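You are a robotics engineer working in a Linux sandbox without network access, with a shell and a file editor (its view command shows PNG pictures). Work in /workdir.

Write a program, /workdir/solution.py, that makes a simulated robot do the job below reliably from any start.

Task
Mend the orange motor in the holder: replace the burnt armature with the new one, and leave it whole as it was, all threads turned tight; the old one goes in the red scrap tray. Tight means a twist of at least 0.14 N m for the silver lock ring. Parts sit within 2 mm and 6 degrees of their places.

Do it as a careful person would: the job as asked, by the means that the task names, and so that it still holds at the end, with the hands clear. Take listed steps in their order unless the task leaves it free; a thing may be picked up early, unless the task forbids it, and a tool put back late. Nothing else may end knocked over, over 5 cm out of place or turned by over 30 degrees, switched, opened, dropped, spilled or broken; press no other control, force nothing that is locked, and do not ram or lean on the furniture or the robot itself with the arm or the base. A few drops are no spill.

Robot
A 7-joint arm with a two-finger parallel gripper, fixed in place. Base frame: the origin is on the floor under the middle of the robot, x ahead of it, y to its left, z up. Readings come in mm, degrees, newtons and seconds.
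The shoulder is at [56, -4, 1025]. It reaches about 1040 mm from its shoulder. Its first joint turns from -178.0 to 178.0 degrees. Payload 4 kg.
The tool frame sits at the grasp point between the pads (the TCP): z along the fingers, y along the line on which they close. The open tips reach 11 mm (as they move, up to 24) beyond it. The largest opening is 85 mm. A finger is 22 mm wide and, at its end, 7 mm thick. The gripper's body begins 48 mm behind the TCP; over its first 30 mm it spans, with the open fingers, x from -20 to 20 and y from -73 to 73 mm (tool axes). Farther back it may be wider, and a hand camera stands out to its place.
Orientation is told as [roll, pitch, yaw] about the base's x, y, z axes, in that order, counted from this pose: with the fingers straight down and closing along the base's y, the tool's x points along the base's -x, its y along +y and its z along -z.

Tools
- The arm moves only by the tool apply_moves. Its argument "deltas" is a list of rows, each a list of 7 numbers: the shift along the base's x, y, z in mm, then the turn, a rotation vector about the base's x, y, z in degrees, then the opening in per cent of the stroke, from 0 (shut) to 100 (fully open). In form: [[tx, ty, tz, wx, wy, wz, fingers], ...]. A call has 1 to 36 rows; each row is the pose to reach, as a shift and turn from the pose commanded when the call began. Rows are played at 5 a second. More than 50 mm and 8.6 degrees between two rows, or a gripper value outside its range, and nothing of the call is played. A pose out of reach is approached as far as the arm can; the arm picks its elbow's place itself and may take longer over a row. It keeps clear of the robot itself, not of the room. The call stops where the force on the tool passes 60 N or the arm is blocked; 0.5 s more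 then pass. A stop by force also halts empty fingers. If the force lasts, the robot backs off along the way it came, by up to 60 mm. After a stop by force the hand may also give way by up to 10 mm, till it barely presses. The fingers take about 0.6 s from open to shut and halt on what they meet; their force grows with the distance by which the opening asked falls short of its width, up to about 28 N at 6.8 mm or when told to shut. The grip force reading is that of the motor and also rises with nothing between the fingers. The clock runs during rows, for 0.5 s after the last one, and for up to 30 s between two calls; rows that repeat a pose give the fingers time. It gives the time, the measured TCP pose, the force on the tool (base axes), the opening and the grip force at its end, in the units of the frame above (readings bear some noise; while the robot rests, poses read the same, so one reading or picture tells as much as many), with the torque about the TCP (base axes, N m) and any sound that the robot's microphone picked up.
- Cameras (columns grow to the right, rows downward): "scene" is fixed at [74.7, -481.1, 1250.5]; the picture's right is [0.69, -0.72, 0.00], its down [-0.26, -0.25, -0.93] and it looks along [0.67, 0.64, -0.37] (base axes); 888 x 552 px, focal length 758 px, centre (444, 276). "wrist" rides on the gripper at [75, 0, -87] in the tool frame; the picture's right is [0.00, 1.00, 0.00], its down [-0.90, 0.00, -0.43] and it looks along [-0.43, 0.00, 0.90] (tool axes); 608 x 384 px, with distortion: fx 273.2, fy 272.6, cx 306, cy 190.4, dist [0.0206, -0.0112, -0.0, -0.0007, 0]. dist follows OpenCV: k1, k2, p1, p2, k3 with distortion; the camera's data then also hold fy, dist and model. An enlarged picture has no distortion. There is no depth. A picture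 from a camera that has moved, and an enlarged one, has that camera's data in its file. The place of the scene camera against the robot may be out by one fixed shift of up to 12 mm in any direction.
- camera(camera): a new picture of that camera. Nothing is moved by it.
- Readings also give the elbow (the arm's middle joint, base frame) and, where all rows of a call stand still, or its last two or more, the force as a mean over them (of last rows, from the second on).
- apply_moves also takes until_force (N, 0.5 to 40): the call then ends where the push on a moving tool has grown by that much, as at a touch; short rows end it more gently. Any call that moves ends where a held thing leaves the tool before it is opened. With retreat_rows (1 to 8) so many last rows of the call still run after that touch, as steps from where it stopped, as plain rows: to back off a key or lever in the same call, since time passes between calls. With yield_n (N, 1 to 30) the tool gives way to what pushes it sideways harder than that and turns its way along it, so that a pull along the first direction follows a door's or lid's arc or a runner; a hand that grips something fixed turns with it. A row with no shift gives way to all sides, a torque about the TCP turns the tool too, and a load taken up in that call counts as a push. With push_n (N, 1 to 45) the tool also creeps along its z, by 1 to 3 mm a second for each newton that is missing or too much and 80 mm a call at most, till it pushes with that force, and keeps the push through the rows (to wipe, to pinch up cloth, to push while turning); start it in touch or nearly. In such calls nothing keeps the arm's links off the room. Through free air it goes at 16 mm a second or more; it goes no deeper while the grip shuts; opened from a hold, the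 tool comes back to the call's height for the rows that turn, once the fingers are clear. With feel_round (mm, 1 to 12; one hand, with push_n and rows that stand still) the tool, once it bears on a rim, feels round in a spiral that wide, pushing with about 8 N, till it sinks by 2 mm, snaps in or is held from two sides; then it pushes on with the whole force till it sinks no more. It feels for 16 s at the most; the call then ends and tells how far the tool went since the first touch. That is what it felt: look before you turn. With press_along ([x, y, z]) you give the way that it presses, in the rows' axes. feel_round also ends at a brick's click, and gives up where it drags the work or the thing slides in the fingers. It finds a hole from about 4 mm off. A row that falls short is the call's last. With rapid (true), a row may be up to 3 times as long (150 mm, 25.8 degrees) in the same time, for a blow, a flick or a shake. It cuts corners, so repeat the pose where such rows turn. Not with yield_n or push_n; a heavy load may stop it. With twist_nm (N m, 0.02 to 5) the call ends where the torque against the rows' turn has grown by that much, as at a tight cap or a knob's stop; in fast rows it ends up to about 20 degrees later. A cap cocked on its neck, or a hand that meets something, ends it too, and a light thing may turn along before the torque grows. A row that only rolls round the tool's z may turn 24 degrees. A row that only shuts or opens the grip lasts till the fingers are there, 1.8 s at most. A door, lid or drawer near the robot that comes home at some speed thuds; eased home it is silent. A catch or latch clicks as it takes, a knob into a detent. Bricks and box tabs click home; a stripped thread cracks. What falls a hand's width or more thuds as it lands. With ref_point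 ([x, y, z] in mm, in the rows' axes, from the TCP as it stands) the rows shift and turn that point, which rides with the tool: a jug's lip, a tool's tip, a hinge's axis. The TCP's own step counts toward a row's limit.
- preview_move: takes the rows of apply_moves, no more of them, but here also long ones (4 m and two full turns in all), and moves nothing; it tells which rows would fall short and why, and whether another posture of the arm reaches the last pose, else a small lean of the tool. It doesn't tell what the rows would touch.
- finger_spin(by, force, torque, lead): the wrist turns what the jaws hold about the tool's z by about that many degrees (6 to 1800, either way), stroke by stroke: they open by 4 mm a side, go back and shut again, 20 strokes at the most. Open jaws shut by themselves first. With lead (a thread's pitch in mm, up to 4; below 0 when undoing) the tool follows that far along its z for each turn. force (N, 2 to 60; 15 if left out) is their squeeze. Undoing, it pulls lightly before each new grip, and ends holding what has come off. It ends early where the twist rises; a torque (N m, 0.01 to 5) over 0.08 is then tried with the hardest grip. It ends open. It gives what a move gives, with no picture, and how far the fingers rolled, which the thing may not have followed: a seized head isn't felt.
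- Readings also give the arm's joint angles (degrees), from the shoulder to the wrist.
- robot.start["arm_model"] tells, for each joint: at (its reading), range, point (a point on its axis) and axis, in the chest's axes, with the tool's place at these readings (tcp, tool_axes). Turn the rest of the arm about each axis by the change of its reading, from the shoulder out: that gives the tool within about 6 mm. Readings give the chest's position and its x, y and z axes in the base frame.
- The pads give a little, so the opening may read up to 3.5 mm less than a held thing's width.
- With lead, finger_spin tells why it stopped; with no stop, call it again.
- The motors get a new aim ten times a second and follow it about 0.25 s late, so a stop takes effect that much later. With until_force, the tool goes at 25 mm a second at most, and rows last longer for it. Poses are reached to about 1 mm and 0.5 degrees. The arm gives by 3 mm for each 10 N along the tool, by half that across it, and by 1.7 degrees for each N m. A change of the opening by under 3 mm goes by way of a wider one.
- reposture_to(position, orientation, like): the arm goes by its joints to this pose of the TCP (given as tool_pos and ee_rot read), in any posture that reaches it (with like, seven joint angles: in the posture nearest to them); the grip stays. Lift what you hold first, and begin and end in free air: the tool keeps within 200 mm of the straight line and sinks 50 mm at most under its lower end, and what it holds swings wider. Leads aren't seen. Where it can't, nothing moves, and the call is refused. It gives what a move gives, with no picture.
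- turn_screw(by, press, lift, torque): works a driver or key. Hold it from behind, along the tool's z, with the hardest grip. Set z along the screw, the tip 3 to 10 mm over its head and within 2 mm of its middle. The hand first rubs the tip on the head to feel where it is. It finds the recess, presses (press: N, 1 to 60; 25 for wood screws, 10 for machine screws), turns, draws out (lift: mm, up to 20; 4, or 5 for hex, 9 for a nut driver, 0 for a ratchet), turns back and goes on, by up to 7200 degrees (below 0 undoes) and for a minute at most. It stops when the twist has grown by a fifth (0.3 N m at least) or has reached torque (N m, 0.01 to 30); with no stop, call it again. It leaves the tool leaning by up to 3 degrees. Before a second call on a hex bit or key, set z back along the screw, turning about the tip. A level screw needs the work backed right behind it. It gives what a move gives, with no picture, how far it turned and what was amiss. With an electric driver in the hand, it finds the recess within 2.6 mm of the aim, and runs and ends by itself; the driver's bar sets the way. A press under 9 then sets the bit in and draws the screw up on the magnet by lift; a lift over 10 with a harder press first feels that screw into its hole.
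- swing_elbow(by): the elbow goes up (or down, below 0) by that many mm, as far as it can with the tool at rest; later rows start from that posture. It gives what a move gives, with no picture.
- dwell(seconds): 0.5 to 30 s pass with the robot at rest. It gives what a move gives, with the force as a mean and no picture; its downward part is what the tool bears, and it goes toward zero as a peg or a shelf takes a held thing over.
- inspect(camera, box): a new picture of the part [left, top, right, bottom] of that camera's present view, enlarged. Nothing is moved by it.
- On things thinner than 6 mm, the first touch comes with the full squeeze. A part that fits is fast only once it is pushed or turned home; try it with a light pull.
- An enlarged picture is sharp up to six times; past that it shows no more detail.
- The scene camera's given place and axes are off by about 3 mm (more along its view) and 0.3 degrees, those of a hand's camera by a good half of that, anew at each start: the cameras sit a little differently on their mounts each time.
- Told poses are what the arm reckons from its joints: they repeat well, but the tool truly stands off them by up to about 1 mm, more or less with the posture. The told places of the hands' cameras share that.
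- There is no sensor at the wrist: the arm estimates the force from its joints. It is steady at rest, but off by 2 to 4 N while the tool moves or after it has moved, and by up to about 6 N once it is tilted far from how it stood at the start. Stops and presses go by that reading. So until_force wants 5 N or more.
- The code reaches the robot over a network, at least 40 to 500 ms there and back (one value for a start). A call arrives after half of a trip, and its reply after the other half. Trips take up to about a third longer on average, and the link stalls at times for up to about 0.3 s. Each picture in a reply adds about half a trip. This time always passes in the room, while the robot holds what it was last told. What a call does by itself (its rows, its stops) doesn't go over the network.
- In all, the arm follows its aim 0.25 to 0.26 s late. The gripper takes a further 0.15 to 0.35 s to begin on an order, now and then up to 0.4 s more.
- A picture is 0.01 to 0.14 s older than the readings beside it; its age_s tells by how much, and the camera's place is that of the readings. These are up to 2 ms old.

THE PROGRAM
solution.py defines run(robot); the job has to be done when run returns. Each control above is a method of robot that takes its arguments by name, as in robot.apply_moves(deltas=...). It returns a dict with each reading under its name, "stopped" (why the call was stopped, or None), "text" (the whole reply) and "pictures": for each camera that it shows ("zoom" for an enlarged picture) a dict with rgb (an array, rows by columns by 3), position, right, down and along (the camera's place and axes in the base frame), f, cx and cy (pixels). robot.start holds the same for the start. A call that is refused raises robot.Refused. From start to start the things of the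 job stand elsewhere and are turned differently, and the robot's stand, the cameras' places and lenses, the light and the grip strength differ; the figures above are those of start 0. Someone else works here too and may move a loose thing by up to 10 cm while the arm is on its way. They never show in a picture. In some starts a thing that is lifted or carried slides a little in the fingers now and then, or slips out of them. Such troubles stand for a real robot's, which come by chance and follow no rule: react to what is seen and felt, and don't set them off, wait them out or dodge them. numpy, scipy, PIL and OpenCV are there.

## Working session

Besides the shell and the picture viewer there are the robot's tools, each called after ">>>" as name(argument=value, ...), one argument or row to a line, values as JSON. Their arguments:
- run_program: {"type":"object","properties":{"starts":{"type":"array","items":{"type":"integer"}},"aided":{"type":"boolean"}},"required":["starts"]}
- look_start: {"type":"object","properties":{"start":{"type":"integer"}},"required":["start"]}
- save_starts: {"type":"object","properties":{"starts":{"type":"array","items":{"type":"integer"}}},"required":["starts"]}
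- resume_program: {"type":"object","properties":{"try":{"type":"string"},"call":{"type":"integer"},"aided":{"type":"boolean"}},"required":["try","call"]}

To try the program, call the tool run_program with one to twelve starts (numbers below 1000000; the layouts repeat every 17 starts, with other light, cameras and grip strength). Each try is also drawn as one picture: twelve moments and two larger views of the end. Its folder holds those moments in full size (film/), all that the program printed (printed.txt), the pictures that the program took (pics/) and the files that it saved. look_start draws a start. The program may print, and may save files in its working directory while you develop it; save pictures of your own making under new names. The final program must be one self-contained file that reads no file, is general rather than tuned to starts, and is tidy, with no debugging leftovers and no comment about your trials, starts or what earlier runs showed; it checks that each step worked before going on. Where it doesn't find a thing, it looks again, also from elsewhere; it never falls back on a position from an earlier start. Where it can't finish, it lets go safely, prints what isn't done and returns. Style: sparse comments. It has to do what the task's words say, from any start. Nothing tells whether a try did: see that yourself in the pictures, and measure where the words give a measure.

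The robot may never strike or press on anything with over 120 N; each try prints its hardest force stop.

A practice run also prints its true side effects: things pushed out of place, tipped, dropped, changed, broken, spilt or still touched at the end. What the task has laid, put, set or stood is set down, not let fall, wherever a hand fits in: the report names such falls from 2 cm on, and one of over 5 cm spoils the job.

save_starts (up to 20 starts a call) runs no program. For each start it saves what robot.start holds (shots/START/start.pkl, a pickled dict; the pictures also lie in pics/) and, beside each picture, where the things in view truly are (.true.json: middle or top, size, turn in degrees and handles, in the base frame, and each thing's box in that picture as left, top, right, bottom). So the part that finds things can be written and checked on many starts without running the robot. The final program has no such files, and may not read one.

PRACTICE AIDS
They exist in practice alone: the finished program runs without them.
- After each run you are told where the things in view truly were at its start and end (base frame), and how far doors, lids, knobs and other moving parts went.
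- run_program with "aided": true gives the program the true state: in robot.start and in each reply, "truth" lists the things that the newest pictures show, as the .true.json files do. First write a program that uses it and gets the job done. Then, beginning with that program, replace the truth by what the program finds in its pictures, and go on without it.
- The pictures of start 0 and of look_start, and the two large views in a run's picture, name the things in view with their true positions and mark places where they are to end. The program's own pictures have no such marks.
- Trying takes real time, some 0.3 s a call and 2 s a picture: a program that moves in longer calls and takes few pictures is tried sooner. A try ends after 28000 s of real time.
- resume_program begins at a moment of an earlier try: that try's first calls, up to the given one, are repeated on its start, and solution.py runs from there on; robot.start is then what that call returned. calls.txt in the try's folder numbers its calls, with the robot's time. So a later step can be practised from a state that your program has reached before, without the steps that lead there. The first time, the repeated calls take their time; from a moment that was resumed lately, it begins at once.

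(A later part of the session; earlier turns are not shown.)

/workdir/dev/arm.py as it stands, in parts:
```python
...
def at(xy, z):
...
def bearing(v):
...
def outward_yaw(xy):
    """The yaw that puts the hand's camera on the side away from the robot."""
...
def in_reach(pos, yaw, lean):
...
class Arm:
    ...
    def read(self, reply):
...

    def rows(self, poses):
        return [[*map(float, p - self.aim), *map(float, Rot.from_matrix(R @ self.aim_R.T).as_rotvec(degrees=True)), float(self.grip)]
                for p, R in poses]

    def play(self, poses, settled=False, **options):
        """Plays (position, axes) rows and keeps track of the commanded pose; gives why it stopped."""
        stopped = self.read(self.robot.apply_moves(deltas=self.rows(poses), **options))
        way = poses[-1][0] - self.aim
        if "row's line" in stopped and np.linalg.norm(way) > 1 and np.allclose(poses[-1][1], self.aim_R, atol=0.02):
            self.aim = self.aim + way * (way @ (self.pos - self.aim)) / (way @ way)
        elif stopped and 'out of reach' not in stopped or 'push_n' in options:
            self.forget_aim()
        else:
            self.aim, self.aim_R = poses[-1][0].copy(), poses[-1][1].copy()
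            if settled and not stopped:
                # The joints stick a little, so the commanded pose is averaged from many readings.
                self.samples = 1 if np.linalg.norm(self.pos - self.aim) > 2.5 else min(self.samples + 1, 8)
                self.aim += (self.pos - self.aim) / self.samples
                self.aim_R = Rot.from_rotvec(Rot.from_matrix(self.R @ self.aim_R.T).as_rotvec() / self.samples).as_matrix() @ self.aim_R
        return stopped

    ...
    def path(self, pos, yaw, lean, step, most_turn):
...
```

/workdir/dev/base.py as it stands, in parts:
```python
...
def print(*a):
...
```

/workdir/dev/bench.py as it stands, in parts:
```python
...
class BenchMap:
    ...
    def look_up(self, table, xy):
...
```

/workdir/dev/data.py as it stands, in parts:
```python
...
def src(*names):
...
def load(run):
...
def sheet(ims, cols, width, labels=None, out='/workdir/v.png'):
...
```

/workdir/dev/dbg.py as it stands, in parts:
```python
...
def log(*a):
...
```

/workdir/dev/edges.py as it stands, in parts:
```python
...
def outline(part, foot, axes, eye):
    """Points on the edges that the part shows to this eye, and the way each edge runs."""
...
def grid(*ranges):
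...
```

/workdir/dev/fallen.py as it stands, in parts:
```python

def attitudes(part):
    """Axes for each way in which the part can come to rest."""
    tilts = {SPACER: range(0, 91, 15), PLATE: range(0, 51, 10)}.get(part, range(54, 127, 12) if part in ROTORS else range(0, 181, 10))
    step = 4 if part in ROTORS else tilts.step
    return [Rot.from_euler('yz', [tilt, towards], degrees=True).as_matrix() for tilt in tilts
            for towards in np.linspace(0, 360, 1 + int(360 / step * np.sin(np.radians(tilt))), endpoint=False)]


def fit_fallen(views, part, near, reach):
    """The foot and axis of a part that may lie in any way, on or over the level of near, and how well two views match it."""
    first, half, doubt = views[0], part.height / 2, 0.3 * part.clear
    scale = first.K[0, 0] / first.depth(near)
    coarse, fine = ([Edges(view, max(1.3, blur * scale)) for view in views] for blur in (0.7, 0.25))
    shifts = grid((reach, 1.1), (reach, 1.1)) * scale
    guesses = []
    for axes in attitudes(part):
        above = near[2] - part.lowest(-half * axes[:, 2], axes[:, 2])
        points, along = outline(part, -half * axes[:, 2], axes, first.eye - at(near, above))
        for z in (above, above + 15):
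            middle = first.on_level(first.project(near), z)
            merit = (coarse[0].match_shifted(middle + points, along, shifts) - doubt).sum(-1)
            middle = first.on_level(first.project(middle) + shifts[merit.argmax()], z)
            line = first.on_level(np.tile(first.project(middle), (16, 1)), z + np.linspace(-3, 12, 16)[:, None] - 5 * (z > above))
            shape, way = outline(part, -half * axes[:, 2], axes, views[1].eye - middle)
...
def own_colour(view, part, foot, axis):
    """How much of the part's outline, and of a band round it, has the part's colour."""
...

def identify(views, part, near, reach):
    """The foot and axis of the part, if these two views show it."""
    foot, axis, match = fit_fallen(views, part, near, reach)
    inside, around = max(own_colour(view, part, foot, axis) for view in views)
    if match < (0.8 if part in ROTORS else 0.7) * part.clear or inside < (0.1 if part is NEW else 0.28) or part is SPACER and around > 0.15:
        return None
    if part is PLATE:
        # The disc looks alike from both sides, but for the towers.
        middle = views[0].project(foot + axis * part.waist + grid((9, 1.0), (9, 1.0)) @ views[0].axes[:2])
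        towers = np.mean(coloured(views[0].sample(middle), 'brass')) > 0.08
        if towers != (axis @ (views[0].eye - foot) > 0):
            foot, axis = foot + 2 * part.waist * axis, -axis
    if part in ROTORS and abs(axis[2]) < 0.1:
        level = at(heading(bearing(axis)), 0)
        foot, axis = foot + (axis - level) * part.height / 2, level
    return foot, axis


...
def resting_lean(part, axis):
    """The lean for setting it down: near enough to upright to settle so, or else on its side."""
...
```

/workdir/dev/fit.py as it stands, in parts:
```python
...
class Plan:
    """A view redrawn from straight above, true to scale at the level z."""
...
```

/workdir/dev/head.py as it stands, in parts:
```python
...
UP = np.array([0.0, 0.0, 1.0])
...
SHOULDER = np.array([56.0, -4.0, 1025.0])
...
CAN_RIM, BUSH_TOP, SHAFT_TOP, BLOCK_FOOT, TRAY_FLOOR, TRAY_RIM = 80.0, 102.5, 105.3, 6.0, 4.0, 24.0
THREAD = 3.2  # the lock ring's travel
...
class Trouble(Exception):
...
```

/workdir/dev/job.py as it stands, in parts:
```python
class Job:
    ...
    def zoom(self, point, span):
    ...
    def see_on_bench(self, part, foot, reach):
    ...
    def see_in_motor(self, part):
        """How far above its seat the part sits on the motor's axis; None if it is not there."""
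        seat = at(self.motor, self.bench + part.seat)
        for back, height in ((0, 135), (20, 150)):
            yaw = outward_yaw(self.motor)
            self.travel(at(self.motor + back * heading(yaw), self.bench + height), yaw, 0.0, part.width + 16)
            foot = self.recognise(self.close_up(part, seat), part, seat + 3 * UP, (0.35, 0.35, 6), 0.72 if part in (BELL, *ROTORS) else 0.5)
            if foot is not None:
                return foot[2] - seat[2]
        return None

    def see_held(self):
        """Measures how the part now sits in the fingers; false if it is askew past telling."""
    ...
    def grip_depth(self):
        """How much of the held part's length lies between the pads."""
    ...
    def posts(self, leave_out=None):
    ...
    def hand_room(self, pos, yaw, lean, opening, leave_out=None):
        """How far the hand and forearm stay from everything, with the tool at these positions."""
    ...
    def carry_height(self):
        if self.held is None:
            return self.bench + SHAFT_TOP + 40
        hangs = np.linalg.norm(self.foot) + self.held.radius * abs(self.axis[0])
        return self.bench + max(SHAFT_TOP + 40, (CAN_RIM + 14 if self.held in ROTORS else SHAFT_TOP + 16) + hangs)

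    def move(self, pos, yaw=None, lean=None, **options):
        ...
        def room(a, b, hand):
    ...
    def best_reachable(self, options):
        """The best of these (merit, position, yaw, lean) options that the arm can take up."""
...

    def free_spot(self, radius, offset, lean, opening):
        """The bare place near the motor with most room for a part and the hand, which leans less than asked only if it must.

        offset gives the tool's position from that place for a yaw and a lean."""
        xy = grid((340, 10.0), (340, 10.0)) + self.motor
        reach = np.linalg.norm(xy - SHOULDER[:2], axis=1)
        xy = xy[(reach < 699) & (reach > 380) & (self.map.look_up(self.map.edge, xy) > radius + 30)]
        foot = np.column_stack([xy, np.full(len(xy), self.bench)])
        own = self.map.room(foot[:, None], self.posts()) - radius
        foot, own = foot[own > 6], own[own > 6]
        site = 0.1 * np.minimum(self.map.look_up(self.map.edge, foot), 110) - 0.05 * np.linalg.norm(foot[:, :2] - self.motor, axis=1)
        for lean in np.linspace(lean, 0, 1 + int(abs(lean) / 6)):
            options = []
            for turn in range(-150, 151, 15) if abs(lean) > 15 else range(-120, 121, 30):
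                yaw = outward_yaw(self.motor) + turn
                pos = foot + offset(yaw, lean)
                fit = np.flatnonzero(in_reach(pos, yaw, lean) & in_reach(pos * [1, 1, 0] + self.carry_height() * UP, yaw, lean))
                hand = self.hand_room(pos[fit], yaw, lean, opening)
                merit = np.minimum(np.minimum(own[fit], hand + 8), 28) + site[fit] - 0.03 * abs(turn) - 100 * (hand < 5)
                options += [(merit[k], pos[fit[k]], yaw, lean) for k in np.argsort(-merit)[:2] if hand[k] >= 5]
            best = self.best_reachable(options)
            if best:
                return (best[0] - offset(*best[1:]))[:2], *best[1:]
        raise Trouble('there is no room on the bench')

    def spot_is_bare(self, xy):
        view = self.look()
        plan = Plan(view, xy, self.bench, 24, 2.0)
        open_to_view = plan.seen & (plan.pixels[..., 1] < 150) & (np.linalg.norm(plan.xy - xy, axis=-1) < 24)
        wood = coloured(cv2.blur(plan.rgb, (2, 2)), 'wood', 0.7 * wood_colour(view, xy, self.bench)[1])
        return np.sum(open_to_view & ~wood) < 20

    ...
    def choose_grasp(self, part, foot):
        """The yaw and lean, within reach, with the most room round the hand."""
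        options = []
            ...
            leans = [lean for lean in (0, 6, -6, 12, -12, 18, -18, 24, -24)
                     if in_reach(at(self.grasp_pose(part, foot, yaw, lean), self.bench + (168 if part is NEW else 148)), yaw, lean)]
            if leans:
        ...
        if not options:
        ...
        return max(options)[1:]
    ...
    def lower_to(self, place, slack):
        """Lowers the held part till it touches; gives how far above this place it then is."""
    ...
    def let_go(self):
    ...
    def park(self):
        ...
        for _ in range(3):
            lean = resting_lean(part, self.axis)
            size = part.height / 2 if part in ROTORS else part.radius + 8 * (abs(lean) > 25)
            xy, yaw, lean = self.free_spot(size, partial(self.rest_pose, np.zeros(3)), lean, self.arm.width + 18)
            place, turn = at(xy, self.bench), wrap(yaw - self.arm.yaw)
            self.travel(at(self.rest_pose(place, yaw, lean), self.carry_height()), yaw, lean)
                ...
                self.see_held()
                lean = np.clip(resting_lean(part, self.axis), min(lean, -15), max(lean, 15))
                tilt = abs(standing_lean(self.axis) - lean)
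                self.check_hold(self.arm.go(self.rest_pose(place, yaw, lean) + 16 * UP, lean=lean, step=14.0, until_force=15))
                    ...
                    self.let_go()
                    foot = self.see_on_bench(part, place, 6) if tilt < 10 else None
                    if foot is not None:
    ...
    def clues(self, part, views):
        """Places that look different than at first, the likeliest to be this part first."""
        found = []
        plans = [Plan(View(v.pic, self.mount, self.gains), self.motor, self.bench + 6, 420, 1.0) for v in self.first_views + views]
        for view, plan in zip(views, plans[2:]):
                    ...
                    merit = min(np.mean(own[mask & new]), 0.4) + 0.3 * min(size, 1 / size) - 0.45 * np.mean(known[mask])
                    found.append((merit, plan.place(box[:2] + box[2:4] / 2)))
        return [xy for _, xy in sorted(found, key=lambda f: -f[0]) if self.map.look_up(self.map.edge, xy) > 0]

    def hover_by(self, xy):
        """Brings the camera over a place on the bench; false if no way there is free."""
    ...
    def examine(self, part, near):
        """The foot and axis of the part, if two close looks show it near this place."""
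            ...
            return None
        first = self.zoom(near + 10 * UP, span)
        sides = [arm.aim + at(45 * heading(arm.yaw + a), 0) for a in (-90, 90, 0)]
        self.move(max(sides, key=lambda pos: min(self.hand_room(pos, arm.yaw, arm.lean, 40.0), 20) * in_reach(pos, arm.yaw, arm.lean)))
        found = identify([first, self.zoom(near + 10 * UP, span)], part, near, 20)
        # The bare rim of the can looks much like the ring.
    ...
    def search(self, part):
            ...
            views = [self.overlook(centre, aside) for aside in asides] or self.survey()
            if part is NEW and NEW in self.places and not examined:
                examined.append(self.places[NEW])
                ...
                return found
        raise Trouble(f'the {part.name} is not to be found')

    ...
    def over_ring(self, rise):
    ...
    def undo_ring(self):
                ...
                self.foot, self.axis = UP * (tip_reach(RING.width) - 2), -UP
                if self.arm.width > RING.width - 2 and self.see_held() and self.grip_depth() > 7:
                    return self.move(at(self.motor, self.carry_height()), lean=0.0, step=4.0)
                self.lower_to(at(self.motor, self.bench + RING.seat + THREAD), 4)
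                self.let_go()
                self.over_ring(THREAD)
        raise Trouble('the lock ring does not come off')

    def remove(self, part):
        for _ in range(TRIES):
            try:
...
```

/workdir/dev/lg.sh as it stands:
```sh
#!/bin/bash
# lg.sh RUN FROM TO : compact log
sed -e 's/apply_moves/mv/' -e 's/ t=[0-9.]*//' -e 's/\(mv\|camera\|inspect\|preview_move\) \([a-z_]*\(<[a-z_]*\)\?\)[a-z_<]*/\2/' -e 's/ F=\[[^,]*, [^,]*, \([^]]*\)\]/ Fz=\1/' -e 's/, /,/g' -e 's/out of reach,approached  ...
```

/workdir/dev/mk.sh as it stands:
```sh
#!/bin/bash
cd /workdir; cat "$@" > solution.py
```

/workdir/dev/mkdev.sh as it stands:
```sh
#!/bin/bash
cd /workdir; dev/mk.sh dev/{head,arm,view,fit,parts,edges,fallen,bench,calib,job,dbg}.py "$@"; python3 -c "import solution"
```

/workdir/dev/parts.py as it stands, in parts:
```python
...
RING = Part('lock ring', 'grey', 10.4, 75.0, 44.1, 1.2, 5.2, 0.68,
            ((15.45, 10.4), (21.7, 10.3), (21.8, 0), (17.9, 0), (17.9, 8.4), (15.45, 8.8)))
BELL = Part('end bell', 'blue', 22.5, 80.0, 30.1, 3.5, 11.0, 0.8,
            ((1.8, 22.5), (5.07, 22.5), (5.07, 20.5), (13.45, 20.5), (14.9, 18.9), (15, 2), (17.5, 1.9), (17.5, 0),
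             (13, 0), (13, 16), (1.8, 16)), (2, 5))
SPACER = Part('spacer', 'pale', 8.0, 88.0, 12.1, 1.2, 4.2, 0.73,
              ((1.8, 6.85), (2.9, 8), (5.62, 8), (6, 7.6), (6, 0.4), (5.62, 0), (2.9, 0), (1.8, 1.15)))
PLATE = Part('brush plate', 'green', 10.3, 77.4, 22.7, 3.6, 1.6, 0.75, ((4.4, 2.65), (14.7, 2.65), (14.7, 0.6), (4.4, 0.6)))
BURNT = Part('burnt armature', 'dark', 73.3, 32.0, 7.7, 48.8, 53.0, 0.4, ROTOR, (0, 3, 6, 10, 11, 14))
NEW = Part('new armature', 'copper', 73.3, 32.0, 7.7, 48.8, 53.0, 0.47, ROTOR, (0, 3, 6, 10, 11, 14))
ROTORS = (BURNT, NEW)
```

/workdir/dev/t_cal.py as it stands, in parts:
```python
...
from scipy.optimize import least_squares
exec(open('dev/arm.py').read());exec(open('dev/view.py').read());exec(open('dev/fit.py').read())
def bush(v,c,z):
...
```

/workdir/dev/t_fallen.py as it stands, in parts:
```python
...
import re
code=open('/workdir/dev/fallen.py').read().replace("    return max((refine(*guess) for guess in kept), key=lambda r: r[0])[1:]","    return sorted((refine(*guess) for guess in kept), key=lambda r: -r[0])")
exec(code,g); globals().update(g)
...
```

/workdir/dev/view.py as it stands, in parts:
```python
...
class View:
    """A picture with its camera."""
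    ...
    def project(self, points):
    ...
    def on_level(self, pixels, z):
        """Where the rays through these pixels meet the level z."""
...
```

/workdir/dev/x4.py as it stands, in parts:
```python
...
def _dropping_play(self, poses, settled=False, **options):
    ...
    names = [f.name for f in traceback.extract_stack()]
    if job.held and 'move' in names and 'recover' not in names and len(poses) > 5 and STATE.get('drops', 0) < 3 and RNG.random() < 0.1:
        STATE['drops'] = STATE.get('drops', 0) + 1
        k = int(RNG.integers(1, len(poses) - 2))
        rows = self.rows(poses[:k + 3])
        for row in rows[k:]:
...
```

```bash
cd /workdir; python3 - <<'EOF'
p='dev/arm.py'; s=open(p).read()
old=s[s.index("    def rows(self, poses):"):s.index("    def play(")]
new='''    def rows(self, poses):
        rows, last = [], np.zeros(3)
        for pos, R in poses:
            turn = Rot.from_matrix(R @ self.aim_R.T).as_rotvec(degrees=True)
            last = turn * (1 - 360 / np.linalg.norm(turn)) if np.linalg.norm(turn - last) > 180 else turn
            rows.append([*map(float, pos - self.aim), *map(float, last), float(self.grip)])
        return rows

'''
s=s.replace(old,new)
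open(p,'w').write(s)

p='dev/job.py'; s=open(p).read()
old=s[s.index("    def free_spot("):s.index("    def spot_is_bare(")]
new='''    def free_spot(self, radius, offset, wanted, opening):
        """The bare place near the motor with most room for a part and the hand, which leans as wanted if it can.

        offset gives the tool's position from that place for a yaw and a lean."""
        xy = grid((340, 10.0), (340, 10.0)) + self.motor
        reach = np.linalg.norm(xy - SHOULDER[:2], axis=1)
        xy = xy[(reach < 770) & (reach > 380) & (self.map.look_up(self.map.edge, xy) > radius + 30)]
        foot = np.column_stack([xy, np.full(len(xy), self.bench)])
        own = self.map.room(foot[:, None], self.posts()) - radius
        foot, own = foot[own > 6], own[own > 6]
        site = 0.1 * np.minimum(self.map.look_up(self.map.edge, foot), 110) - 0.05 * np.linalg.norm(foot[:, :2] - self.motor, axis=1)
        for margin, lean in product((6.0, 1.5), [*np.linspace(wanted, 0, 1 + int(abs(wanted) / 6)), 6.0, 12.0]):
            options = []
            for turn in range(-150, 151, 15):
                yaw = outward_yaw(self.motor) + turn
                pos = foot + offset(yaw, lean)
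                fit = np.flatnonzero(in_reach(pos, yaw, lean) & in_reach(pos * [1, 1, 0] + self.carry_height() * UP, yaw, lean))
                hand = self.hand_room(pos[fit], yaw, lean, opening)
                merit = np.minimum(np.minimum(own[fit], hand + 8), 28) + site[fit] - 0.03 * abs(turn) - 100 * (hand < margin)
                options += [(merit[k], pos[fit[k]], yaw, lean) for k in np.argsort(-merit)[:2] if hand[k] >= margin]
            best = self.best_reachable(options)
            if best:
                return (best[0] - offset(*best[1:]))[:2], *best[1:]
        raise Trouble('there is no room on the bench')

'''
s=s.replace(old,new)
s=s.replace('''            lean = resting_lean(part, self.axis)
            size = part.height / 2 if part in ROTORS else part.radius + 8 * (abs(lean) > 25)
            xy, yaw, lean = self.free_spot(size, partial(self.rest_pose, np.zeros(3)), lean, self.arm.width + 18)
''','''            wanted = resting_lean(part, self.axis)
            size = part.height / 2 if part in ROTORS else part.radius + 8 * (abs(wanted) > 25)
            xy, yaw, lean = self.free_spot(size, partial(self.rest_pose, np.zeros(3)), wanted, self.arm.width + 18)
''')
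s=s.replace('''                lean = np.clip(resting_lean(part, self.axis), min(lean, -15), max(lean, 15))
''','''                lean += np.clip(resting_lean(part, self.axis) - wanted, -12, 12)
''')
s=s.replace("foot = self.see_on_bench(part, place, 6) if tilt < 10 else None","foot = self.see_on_bench(part, place, 6) if tilt < 15 else None")

# carry height and rotor views
s=s.replace('''        if self.held is None:
            return self.bench + SHAFT_TOP + 40
''','''        if self.held is None:
            return self.bench + SHAFT_TOP + 50
''')
s=s.replace("for back, height in ((0, 135), (20, 150)):","for back, height in ((0, 155 if part in ROTORS else 135), (20, 155)):")
s=s.replace("self.bench + (168 if part is NEW else 148)","self.bench + (168 if part is NEW else 156)")

# ring slipping while it is lifted off
old=s[s.index("                if self.arm.width > RING.width - 2 and self.see_held()"):s.index("        raise Trouble('the lock ring does not come off')")]
new='''                try:
                    if self.arm.width > RING.width - 2 and self.see_held() and self.grip_depth() > 7:
                        return self.move(at(self.motor, self.carry_height()), lean=0.0, step=4.0)
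                    self.lower_to(at(self.motor, self.bench + RING.seat + THREAD), 4)
                except Slipped:
                    return
                self.let_go()
                self.over_ring(THREAD)
'''
s=s.replace(old,new)

# the motor as a place to look
old=s[s.index("        return [xy for _, xy in sorted(found, key=lambda f: -f[0]) if self.map.look_up(self.map.edge, xy) > 0]"):s.index("    def hover_by(")]
new='''        return [place for _, place in sorted(found, key=lambda f: -f[0]) if self.map.look_up(self.map.edge, place) > 0]

'''
s=s.replace(old,new)
s=s.replace('''        found = []
        plans = [Plan(View(v.pic''','''        found = [(0.45, at(self.motor, self.bench + (42 if part in ROTORS else CAN_RIM - 8)))]
        plans = [Plan(View(v.pic''')
s=s.replace("found.append((merit, plan.place(box[:2] + box[2:4] / 2)))","found.append((merit, at(plan.place(box[:2] + box[2:4] / 2), self.bench)))")
old=s[s.index("            if part is NEW and NEW in self.places and not examined:"):s.index("        raise Trouble(f'the {part.name} is not to be found')")]
new='''            xy = self.places.pop(NEW, None) if part is NEW else None
            if xy is not None and self.hover_by(xy):
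                foot = self.see_on_bench(NEW, at(xy, self.bench + BLOCK_FOOT), 12)
                if foot is not None:
                    return foot, UP
            most = len(examined) + 5
            for place in self.clues(part, views):
                if len(examined) < most and all(np.linalg.norm(place - other) > 15 for other in examined):
                    examined.append(place)
                    found = self.examine(part, place)
                    if found:
                        return found
'''
s=s.replace(old,new)
s=s.replace("        found = identify([first, self.zoom(near + 10 * UP, span)], part, near, 20)","        found = identify([first, self.zoom(middle, span)], part, near, 20, on_motor)")
s=s.replace("        first = self.zoom(near + 10 * UP, span)\n","        on_motor = near[2] > self.bench + 30\n        middle = near + UP * (45 if on_motor and part in ROTORS else 10)\n        first = self.zoom(middle, span)\n")
open(p,'w').write(s)

p='dev/fallen.py'; s=open(p).read()
old=s[s.index("def attitudes("):s.index("    return [Rot.from_euler('yz'")]
new='''def attitudes(part, on_motor):
    """Axes for each way in which the part can come to rest."""
    tilts = {SPACER: range(0, 91, 15), PLATE: range(0, 51, 10)}.get(part, range(0, 181, 10))
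    if part in ROTORS:
        tilts = range(0, 46, 4) if on_motor else range(54, 127, 12)
    step = 4 if part in ROTORS else tilts.step
'''
s=s.replace(old,new)
s=s.replace("def fit_fallen(views, part, near, reach):","def fit_fallen(views, part, near, reach, on_motor):").replace("for axes in attitudes(part):","for axes in attitudes(part, on_motor):")
s=s.replace("def identify(views, part, near, reach):","def identify(views, part, near, reach, on_motor):").replace("fit_fallen(views, part, near, reach)\n","fit_fallen(views, part, near, reach, on_motor)\n")
open(p,'w').write(s)
EOF
cat > dev/t_one.py <<'EOF'
import sys,time; sys.path.insert(0,'/workdir/dev')
from data import *
g=src('head','arm','view','fit','parts','edges','fallen','bench','calib','job'); globals().update(g)
PARTS={p.name:p for p in (RING,BELL,SPACER,PLATE,NEW,BURNT)}
run,a,b,name,level=sys.argv[1],int(sys.argv[2]),int(sys.argv[3]),sys.argv[4],float(sys.argv[5])
d=[x for x in load(run) if x['n'] in (a,b)]; part=PARTS[name]
V=[View(x['pic'],x['mount'],x['gains']) for x in d]
h,w=V[0].rgb.shape[:2]
near=V[0].on_level(np.array([w/2,h/2]),d[0]['bench']+10); near[2]=d[0]['bench']
if level: near=at(d[0]['motor'],d[0]['bench']+level)
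t=time.time(); foot,axis,m=fit_fallen(V,part,near,20,level>0)
print('mid',(foot+axis*part.height/2).round(1),'tilt',np.degrees(np.arccos(axis[2])).round(),'head',bearing(axis).round(),'share',round(m/part.clear,2),[np.round(own_colour(v,part,foot,axis),2) for v in V],d[1]['truth'].get(name),round(time.time()-t))
ims=[]
for v in V:
    im=v.rgb.copy()
    for p in v.project(outline(part,foot,Rot.align_vectors([axis],[UP])[0].as_matrix(),v.eye)[0]): cv2.circle(im,tuple(int(x) for x in p),2,(255,255,0),-1)
    ims.append(im)
sheet(ims,2,600)
EOF
python3 dev/t_one.py 028_start18 181 183 "new armature" 42
```

```text
mid [5.791e+02 3.000e-01 8.486e+02] tilt 32.0 head -102.0 share 0.91 [array([0.26, 0.  ]), array([0.22, 0.  ])] {'name': 'new armature', 'centre': [579.0, -1.0, 849.0], 'size': [23.0, 23.0, 73.0], 'yaw': -47.0, 'tilt': 28, 'foot_top_z': [809.0, 888.0]} 9
```

```bash
cd /workdir; sed -i 's/STATE.get(.drops., 0) < 3 and RNG.random() < 0.1/STATE.get("drops", 0) < 4 and RNG.random() < 0.15/; s/len(poses) > 5/len(poses) > 3/; s/RNG.integers(1, len(poses) - 2)/RNG.integers(1, len(poses) - 1)/' dev/x4.py; python3 - <<'EOF'
p='/workdir/dev/x4.py'; s=open(p).read()
s=s.replace("rows = self.rows(poses[:k + 3])","rows = self.rows((poses + poses[-1:] * 2)[:k + 3])")
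open(p,'w').write(s)
EOF
cat > dev/drops.sh <<'EOF'
#!/bin/bash
for d in /workdir/runs/$1_start*; do echo "--- ${d##*start} $(tail -n 3 $d/log.txt | grep -c '^DONE') $(grep -h 'Trouble:\|Error\|Slipped:' $d/log.txt | head -1)"; grep -E "=====|identify.*\[\[|heard|left the tool|leant on|blocked|take_fallen<.*TOUCH|MOVED (leaflet|tray|block)" $d/log.txt | grep -v "^0 \|^[1-9] t=" | sed -e 's/ F=\[[^]]*\]//' -e 's/ q=\[[^]]*\]//' -e 's/ rot=\[[^]]*\]//' -e 's/ t=[0-9.]*//' -e 's/apply_moves //' -e "s/'//g" -e 's/, /,/g' | cut -c1-${2:-170}; done
EOF
chmod +x dev/drops.sh; dev/mkdev.sh dev/x4.py
```

```text
(no output)
```

>>> run_program(
  starts=[17,18,21,23,24,25,26,27],
  aided=true,
)

```text
start 17: the program ran to its end; ended at 720 s after 268 calls; force stops 0; side effects: armature burnt was dropped, not set down; picture: runs/029_start17/film.png
truly, at the start (base frame, mm): new armature middle [665.0, 44.0, 802.0], turned -102.0 degrees; blue end bell middle [730.0, 105.0, 851.0], turned -90.0 degrees; silver lock ring middle [730.0, 105.0, 840.0], turned -90.0 degrees; red scrap tray top [710.0, -130.0, 764.0], turned -93.0 degrees; beech block middle [665.0, 44.0, 770.0], turned -94.0 degrees; motor leaflet middle [741.0, 425.0, 893.0], turned -88.0 degrees
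truly, at the end (base frame, mm): new armature middle [730.0, 105.0, 829.0], turned -97.0 degrees; blue end bell middle [730.0, 105.0, 851.0], turned 27.0 degrees; silver lock ring middle [730.0, 105.0, 840.0], turned 144.0 degrees; burnt armature middle [710.0, -95.0, 776.0], turned 171.0 degrees; red scrap tray top [710.0, -130.0, 764.0], turned -93.0 degrees; beech block middle [665.0, 44.0, 770.0], turned -94.0 degrees; red scrap tray middle [710.0, -130.0, 772.0], turned -93.0 degrees; insulating tape middle [895.0, 10.0, 769.0], turned 90.0 degrees; motor leaflet middle [741.0, 425.0, 893.0], turned -88.0 degrees
truly, parts that move: flat parts box lid turns from 0 (shut) to 170 (open) degrees: -0 at the start, -0 to -0 on the way, -0 at the end

start 18: the program ran to its end; ended at 819 s after 280 calls; force stops 0; side effects: lock ring on the floor; picture: runs/029_start18/film.png
truly, at the start (base frame, mm): new armature middle [647.0, -83.0, 802.0], turned -56.0 degrees; blue end bell middle [580.0, 5.0, 851.0], turned -90.0 degrees; silver lock ring middle [580.0, 5.0, 840.0], turned -90.0 degrees; red scrap tray top [560.0, -230.0, 764.0], turned -93.0 degrees; red scrap tray middle [560.0, -230.0, 772.0], turned -93.0 degrees
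truly, at the end (base frame, mm): new armature middle [580.0, 6.0, 829.0], turned -47.0 degrees; cream shaft spacer middle [580.0, 6.0, 852.0], turned -85.0 degrees; blue end bell middle [580.0, 6.0, 851.0], turned -97.0 degrees; burnt armature middle [564.0, -174.0, 782.0], turned 170.0 degrees; red scrap tray top [560.0, -228.0, 764.0], turned -93.0 degrees; beech block middle [646.0, -83.0, 770.0], turned -48.0 degrees; insulating tape middle [745.0, -90.0, 769.0], turned 90.0 degrees; red scrap tray middle [560.0, -228.0, 772.0], turned -93.0 degrees; motor leaflet middle [586.0, 353.0, 893.0], turned -90.0 degrees; servo extension lead middle [859.0, 123.0, 761.0]; flat parts box lid middle [893.0, -66.0, 773.0], turned to -0.0 degrees (shut 0.0, open 170.0); flat parts box middle [893.0, -66.0, 765.0], turned 114.0 degrees; corner zip bag middle [845.0, 185.0, 761.0], turned 90.0 degrees; fan bag middle [893.0, -15.0, 762.0], turned 90.0 degrees; silver can motor middle [897.0, 80.0, 767.0], turned -10.0 degrees; purple speed controller middle [906.0, 34.0, 765.0], turned 62.0 degrees
truly, parts that move: flat parts box lid turns from 0 (shut) to 170 (open) degrees: -0 at the start, -0 to -0 on the way, -0 at the end
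FAILED                              ~~~~~~~~~~~^^^^^^
  File "solution.py", line 1292, in search
    raise Trouble(f'the {part.name} is not to be found')
<run_path>.Trouble: the lock ring is not to be found

start 21: the program ran to its end; ended at 737 s after 295 calls; force stops 0; side effects: none; picture: runs/029_start21/film.png
truly, at the start (base frame, mm): new armature middle [594.0, -496.0, 802.0], turned -116.0 degrees; blue end bell middle [520.0, -442.0, 851.0], turned -135.0 degrees; silver lock ring middle [520.0, -442.0, 840.0], turned -135.0 degrees; red scrap tray top [339.0, -594.0, 764.0], turned -138.0 degrees; red scrap tray middle [339.0, -594.0, 772.0], turned -138.0 degrees
truly, at the end (base frame, mm): new armature middle [520.0, -442.0, 829.0], turned -118.0 degrees; blue end bell middle [520.0, -442.0, 851.0], turned -68.0 degrees; silver lock ring middle [520.0, -442.0, 840.0], turned 23.0 degrees; burnt armature middle [373.0, -564.0, 780.0], turned 126.0 degrees; red scrap tray top [340.0, -594.0, 764.0], turned -138.0 degrees; beech block middle [594.0, -495.0, 770.0], turned -108.0 degrees; red scrap tray middle [340.0, -594.0, 772.0], turned -138.0 degrees; motor leaflet middle [752.0, -213.0, 893.0], turned -138.0 degrees; insulating tape middle [569.0, -626.0, 769.0], turned 45.0 degrees
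truly, parts that move: flat parts box lid turns from 0 (shut) to 170 (open) degrees: -0 at the start, -0 to -0 on the way, -0 at the end

start 23: the program ran to its end; ended at 3243 s after 865 calls; force stops 0; side effects: none; picture: runs/029_start23/film.png
truly, at the start (base frame, mm): new armature middle [631.0, -145.0, 802.0], turned -63.0 degrees; blue end bell middle [630.0, -45.0, 851.0], turned -90.0 degrees; silver lock ring middle [630.0, -45.0, 840.0], turned -90.0 degrees; red scrap tray top [610.0, -280.0, 764.0], turned -93.0 degrees; beech block middle [631.0, -145.0, 770.0], turned -55.0 degrees; red scrap tray middle [610.0, -280.0, 772.0], turned -93.0 degrees
truly, at the end (base frame, mm): new armature middle [660.0, -189.0, 772.0], turned 48.0 degrees; green brush plate middle [575.0, -86.0, 765.0], turned -104.0 degrees; cream shaft spacer middle [710.0, -15.0, 764.0], turned -77.0 degrees; blue end bell middle [711.0, 55.0, 771.0], turned -113.0 degrees; silver lock ring middle [711.0, -105.0, 765.0], turned 91.0 degrees; burnt armature middle [619.0, -273.0, 775.0], turned 172.0 degrees; red scrap tray top [618.0, -277.0, 764.0], turned -97.0 degrees; beech block middle [631.0, -144.0, 770.0], turned -55.0 degrees; red scrap tray middle [618.0, -277.0, 772.0], turned -97.0 degrees; insulating tape middle [795.0, -140.0, 769.0], turned 90.0 degrees; pliers middle [803.0, -348.0, 768.0], turned 94.0 degrees; silver hex driver middle [924.0, -176.0, 763.0], turned 90.0 degrees; small red plug middle [941.0, -144.0, 762.0], turned 105.0 degrees; flat parts box lid middle [943.0, -116.0, 773.0], turned to -0.0 degrees (shut 0.0, open 170.0); flat parts box middle [943.0, -116.0, 765.0], turned 114.0 degrees; deep-dish wheel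 middle [955.0, -272.0, 765.0], turned -11.0 degrees
truly, parts that move: flat parts box lid turns from 0 (shut) to 170 (open) degrees: -0 at the start, -0 to -0 on the way, -0 at the end
FAILED r(part)
    ~~~~~~~~~~~~^^^^^^
  File "solution.py", line 1312, in recover
    raise Trouble(f'the {part.name} cannot be stood up again')
<run_path>.Trouble: the new armature cannot be stood up again

start 24: the program ran to its end; ended at 793 s after 339 calls; force stops 0; side effects: none; picture: runs/029_start24/film.png
truly, at the start (base frame, mm): new armature middle [748.0, 34.0, 802.0], turned -115.0 degrees; blue end bell middle [680.0, 105.0, 851.0], turned -90.0 degrees; silver lock ring middle [680.0, 105.0, 840.0], turned -90.0 degrees; red scrap tray top [660.0, -130.0, 764.0], turned -93.0 degrees; red scrap tray middle [660.0, -130.0, 772.0], turned -93.0 degrees
truly, at the end (base frame, mm): green brush plate middle [636.0, 236.0, 766.0], turned -32.0 degrees; blue end bell middle [590.0, 156.0, 771.0], turned -90.0 degrees; silver lock ring middle [641.0, 15.0, 765.0], turned 106.0 degrees; burnt armature middle [661.0, -122.0, 775.0], turned 176.0 degrees; red scrap tray top [660.0, -131.0, 764.0], turned -93.0 degrees; motor leaflet middle [678.0, 464.0, 893.0], turned -90.0 degrees; beech block middle [749.0, 37.0, 770.0], turned -106.0 degrees; parts tray middle [855.0, 420.0, 770.0], turned 88.0 degrees; insulating tape middle [845.0, 10.0, 769.0], turned 90.0 degrees; corner zip bag middle [945.0, 285.0, 761.0], turned 90.0 degrees; servo extension lead middle [959.0, 223.0, 761.0]; red scrap tray middle [660.0, -131.0, 772.0], turned -93.0 degrees; silver can motor middle [997.0, 180.0, 767.0], turned -10.0 degrees; 300 mAh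 battery pack middle [950.0, 422.0, 765.0], turned 84.0 degrees; servo socket middle [1013.0, 205.0, 762.0], turned 30.0 degrees; hex driver middle [820.0, 590.0, 766.0], turned 94.0 degrees
truly, parts that move: flat parts box lid turns from 0 (shut) to 170 (open) degrees: -0 at the start, -0 to -0 on the way, -0 at the end
FAILED er(part)
    ~~~~~~~~~~~~^^^^^^
  File "solution.py", line 1312, in recover
    raise Trouble(f'the {part.name} cannot be stood up again')
<run_path>.Trouble: the brush plate cannot be stood up again

start 25: the program ran to its end; ended at 1168 s after 450 calls; force stops 0; side effects: none; picture: runs/029_start25/film.png
truly, at the start (base frame, mm): new armature middle [684.0, -71.0, 802.0], turned -70.0 degrees; blue end bell middle [630.0, 5.0, 851.0], turned -90.0 degrees; silver lock ring middle [630.0, 5.0, 840.0], turned -90.0 degrees; red scrap tray top [610.0, -230.0, 764.0], turned -93.0 degrees; motor leaflet middle [631.0, 336.0, 893.0], turned -91.0 degrees
truly, at the end (base frame, mm): new armature middle [630.0, 5.0, 829.0], turned -67.0 degrees; blue end bell middle [630.0, 5.0, 851.0], turned -138.0 degrees; silver lock ring middle [630.0, 5.0, 840.0], turned 177.0 degrees; burnt armature middle [609.0, -226.0, 775.0], turned 178.0 degrees; red scrap tray top [610.0, -231.0, 764.0], turned -93.0 degrees; beech block middle [684.0, -71.0, 770.0], turned -62.0 degrees; red scrap tray middle [610.0, -231.0, 772.0], turned -93.0 degrees; insulating tape middle [795.0, -90.0, 769.0], turned 90.0 degrees; motor leaflet middle [645.0, 347.0, 893.0], turned -88.0 degrees
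truly, parts that move: flat parts box lid turns from 0 (shut) to 170 (open) degrees: -0 at the start, -0 to -0 on the way, -0 at the end

start 26: the program ran to its end; ended at 766 s after 267 calls; force stops 0; side effects: none; picture: runs/029_start26/film.png
truly, at the start (base frame, mm): new armature middle [711.0, -14.0, 802.0], turned -73.0 degrees; blue end bell middle [630.0, 5.0, 851.0], turned -90.0 degrees; silver lock ring middle [630.0, 5.0, 840.0], turned -90.0 degrees; red scrap tray top [610.0, -230.0, 764.0], turned -93.0 degrees; motor leaflet middle [644.0, 390.0, 893.0], turned -90.0 degrees
truly, at the end (base frame, mm): new armature middle [630.0, 5.0, 829.0], turned -71.0 degrees; blue end bell middle [630.0, 5.0, 851.0], turned -80.0 degrees; silver lock ring middle [630.0, 5.0, 840.0], turned -30.0 degrees; burnt armature middle [620.0, -197.0, 775.0], turned 148.0 degrees; red scrap tray top [610.0, -221.0, 764.0], turned -93.0 degrees; beech block middle [711.0, -14.0, 770.0], turned -65.0 degrees; red scrap tray middle [610.0, -221.0, 772.0], turned -93.0 degrees; insulating tape middle [795.0, -90.0, 769.0], turned 90.0 degrees
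truly, parts that move: flat parts box lid turns from 0 (shut) to 170 (open) degrees: -0 at the start, -0 to -0 on the way, -0 at the end

start 27: the program ran to its end; ended at 861 s after 381 calls; force stops 0; side effects: tray screw tipped; tray screw tipped; stray screw tipped; pack was pushed out of place; parts tray was pushed out of place; pack plug was pushed out of place; picture: runs/029_start27/film.png
truly, at the start (base frame, mm): new armature middle [441.0, -504.0, 802.0], turned -109.0 degrees; blue end bell middle [378.0, -442.0, 851.0], turned -135.0 degrees; silver lock ring middle [378.0, -442.0, 840.0], turned -135.0 degrees; red scrap tray top [198.0, -594.0, 764.0], turned -138.0 degrees; red scrap tray middle [198.0, -594.0, 772.0], turned -138.0 degrees
truly, at the end (base frame, mm): new armature middle [378.0, -442.0, 829.0], turned -109.0 degrees; green brush plate middle [378.0, -442.0, 843.0], turned -138.0 degrees; cream shaft spacer middle [237.0, -503.0, 764.0], turned -113.0 degrees; blue end bell middle [499.0, -422.0, 771.0], turned 180.0 degrees; silver lock ring middle [338.0, -543.0, 765.0], turned -16.0 degrees; burnt armature middle [205.0, -590.0, 775.0], turned 132.0 degrees; red scrap tray top [197.0, -596.0, 764.0], turned -138.0 degrees; red scrap tray middle [197.0, -596.0, 772.0], turned -138.0 degrees; pliers middle [286.0, -779.0, 768.0], turned 49.0 degrees; insulating tape middle [428.0, -626.0, 769.0], turned 45.0 degrees; beech block middle [441.0, -504.0, 770.0], turned -101.0 degrees; brown screw carton lid middle [337.0, -901.0, 773.0], turned 48.0 degrees; deep-dish wheel middle [391.0, -862.0, 765.0], turned 55.0 degrees; brown screw carton middle [337.0, -901.0, 768.0], turned 48.0 degrees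; silver hex driver middle [493.0, -743.0, 763.0], turned 45.0 degrees; deep-dish wheel middle [447.0, -833.0, 765.0], turned -56.0 degrees
truly, parts that move: flat parts box lid turns from 0 (shut) to 170 (open) degrees: -0 at the start, -0 to -0 on the way, -0 at the end
FAILED                                 ~~~~~~~~~~~^^^^^^
  File "solution.py", line 1292, in search
    raise Trouble(f'the {part.name} is not to be found')
<run_path>.Trouble: the spacer is not to be found
```

```bash
cd /workdir && ls && ls dev && wc -l dev/*.py && cat dev/mkdev.sh dev/mkfinal.sh dev/drops.sh dev/lg2.sh
```

```text
dev
pics
runs
s_a.png
s_b.png
s_w.png
shots
solution.py
start0
survey.py
v.png
v2.png
arm.py
base.py
bench.py
calib.py
data.py
dbg.py
drops.sh
e1.py
e10.py
e2.py
e3.py
e4.py
e5.py
e6.py
e7.py
e8.py
e9.py
edges.py
events.py
fallen.py
fit.py
h.py
head.py
job.py
job_018.py
job_aided_old.py
lg.sh
lg2.sh
mk.sh
mkdev.sh
mkfinal.sh
parts.py
run.py
sheet.py
slides.py
stub.py
t_abs.py
t_absent.py
t_cal.py
t_fallen.py
t_fit.py
t_geo.py
t_held.py
t_ident.py
t_map.py
t_one.py
t_rotor.py
t_scene.py
t_spot.py
t_spot2.py
t_surv.py
view.py
x1.py
x2.py
x3.py
x4.py
   153 dev/arm.py
   119 dev/base.py
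   120 dev/bench.py
    31 dev/calib.py
    24 dev/data.py
   137 dev/dbg.py
    17 dev/e1.py
    20 dev/e10.py
     8 dev/e2.py
    29 dev/e3.py
    30 dev/e4.py
    22 dev/e5.py
    32 dev/e6.py
    13 dev/e7.py
     5 dev/e8.py
    21 dev/e9.py
   114 dev/edges.py
    21 dev/events.py
   118 dev/fallen.py
    69 dev/fit.py
    17 dev/h.py
    35 dev/head.py
   713 dev/job.py
   600 dev/job_018.py
   371 dev/job_aided_old.py
    38 dev/parts.py
    10 dev/run.py
    17 dev/sheet.py
    17 dev/slides.py
    66 dev/stub.py
    35 dev/t_abs.py
    32 dev/t_absent.py
    29 dev/t_cal.py
    28 dev/t_fallen.py
    24 dev/t_fit.py
    35 dev/t_geo.py
    19 dev/t_held.py
    22 dev/t_ident.py
    15 dev/t_map.py
    18 dev/t_one.py
    21 dev/t_rotor.py
    19 dev/t_scene.py
    19 dev/t_spot.py
    32 dev/t_spot2.py
    19 dev/t_surv.py
    49 dev/view.py
    40 dev/x1.py
    52 dev/x2.py
     6 dev/x3.py
    26 dev/x4.py
  3527 total
#!/bin/bash
cd /workdir; dev/mk.sh dev/{head,arm,view,fit,parts,edges,fallen,bench,calib,job,dbg}.py "$@"; python3 -c "import solution"
#!/bin/bash
cd /workdir; dev/mk.sh dev/{head,arm,view,fit,parts,edges,fallen,bench,calib,job,run}.py; python3 -c "import solution"
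#!/bin/bash
for d in /workdir/runs/$1_start*; do echo "--- ${d##*start} $(tail -n 3 $d/log.txt | grep -c '^DONE') $(grep -h 'Trouble:\|Error\|Slipped:' $d/log.txt | head -1)"; grep -E "=====|identify.*\[\[|heard|left the tool|leant on|blocked|take_fallen<.*TOUCH|MOVED (leaflet|tray|block)" $d/log.txt | grep -v "^0 \|^[1-9] t=" | sed -e 's/ F=\[[^]]*\]//' -e 's/ q=\[[^]]*\]//' -e 's/ rot=\[[^]]*\]//' -e 's/ t=[0-9.]*//' -e 's/apply_moves //' -e "s/'//g" -e 's/, /,/g' | cut -c1-${2:-170}; done
#!/bin/bash
# key lines only
/workdir/dev/lg.sh $1 ${2:-0} ${3:-9999} 400 | grep -v "would fall short" | sed -e 's/ q=\[[^]]*\]//' -e 's/ Fz=[-0-9.]*//' | grep -E "=====|MOVED|!!|identify|fit_held|lower_to \[|take_fallen<|free_spot|FAILED|Trouble|clues|DONE|bare.*False|fit_outline|see_in_motor \[" | sed -e 's/rot=\[[^,]*,/rot=[/' | cut -c1-${4:-170}
```

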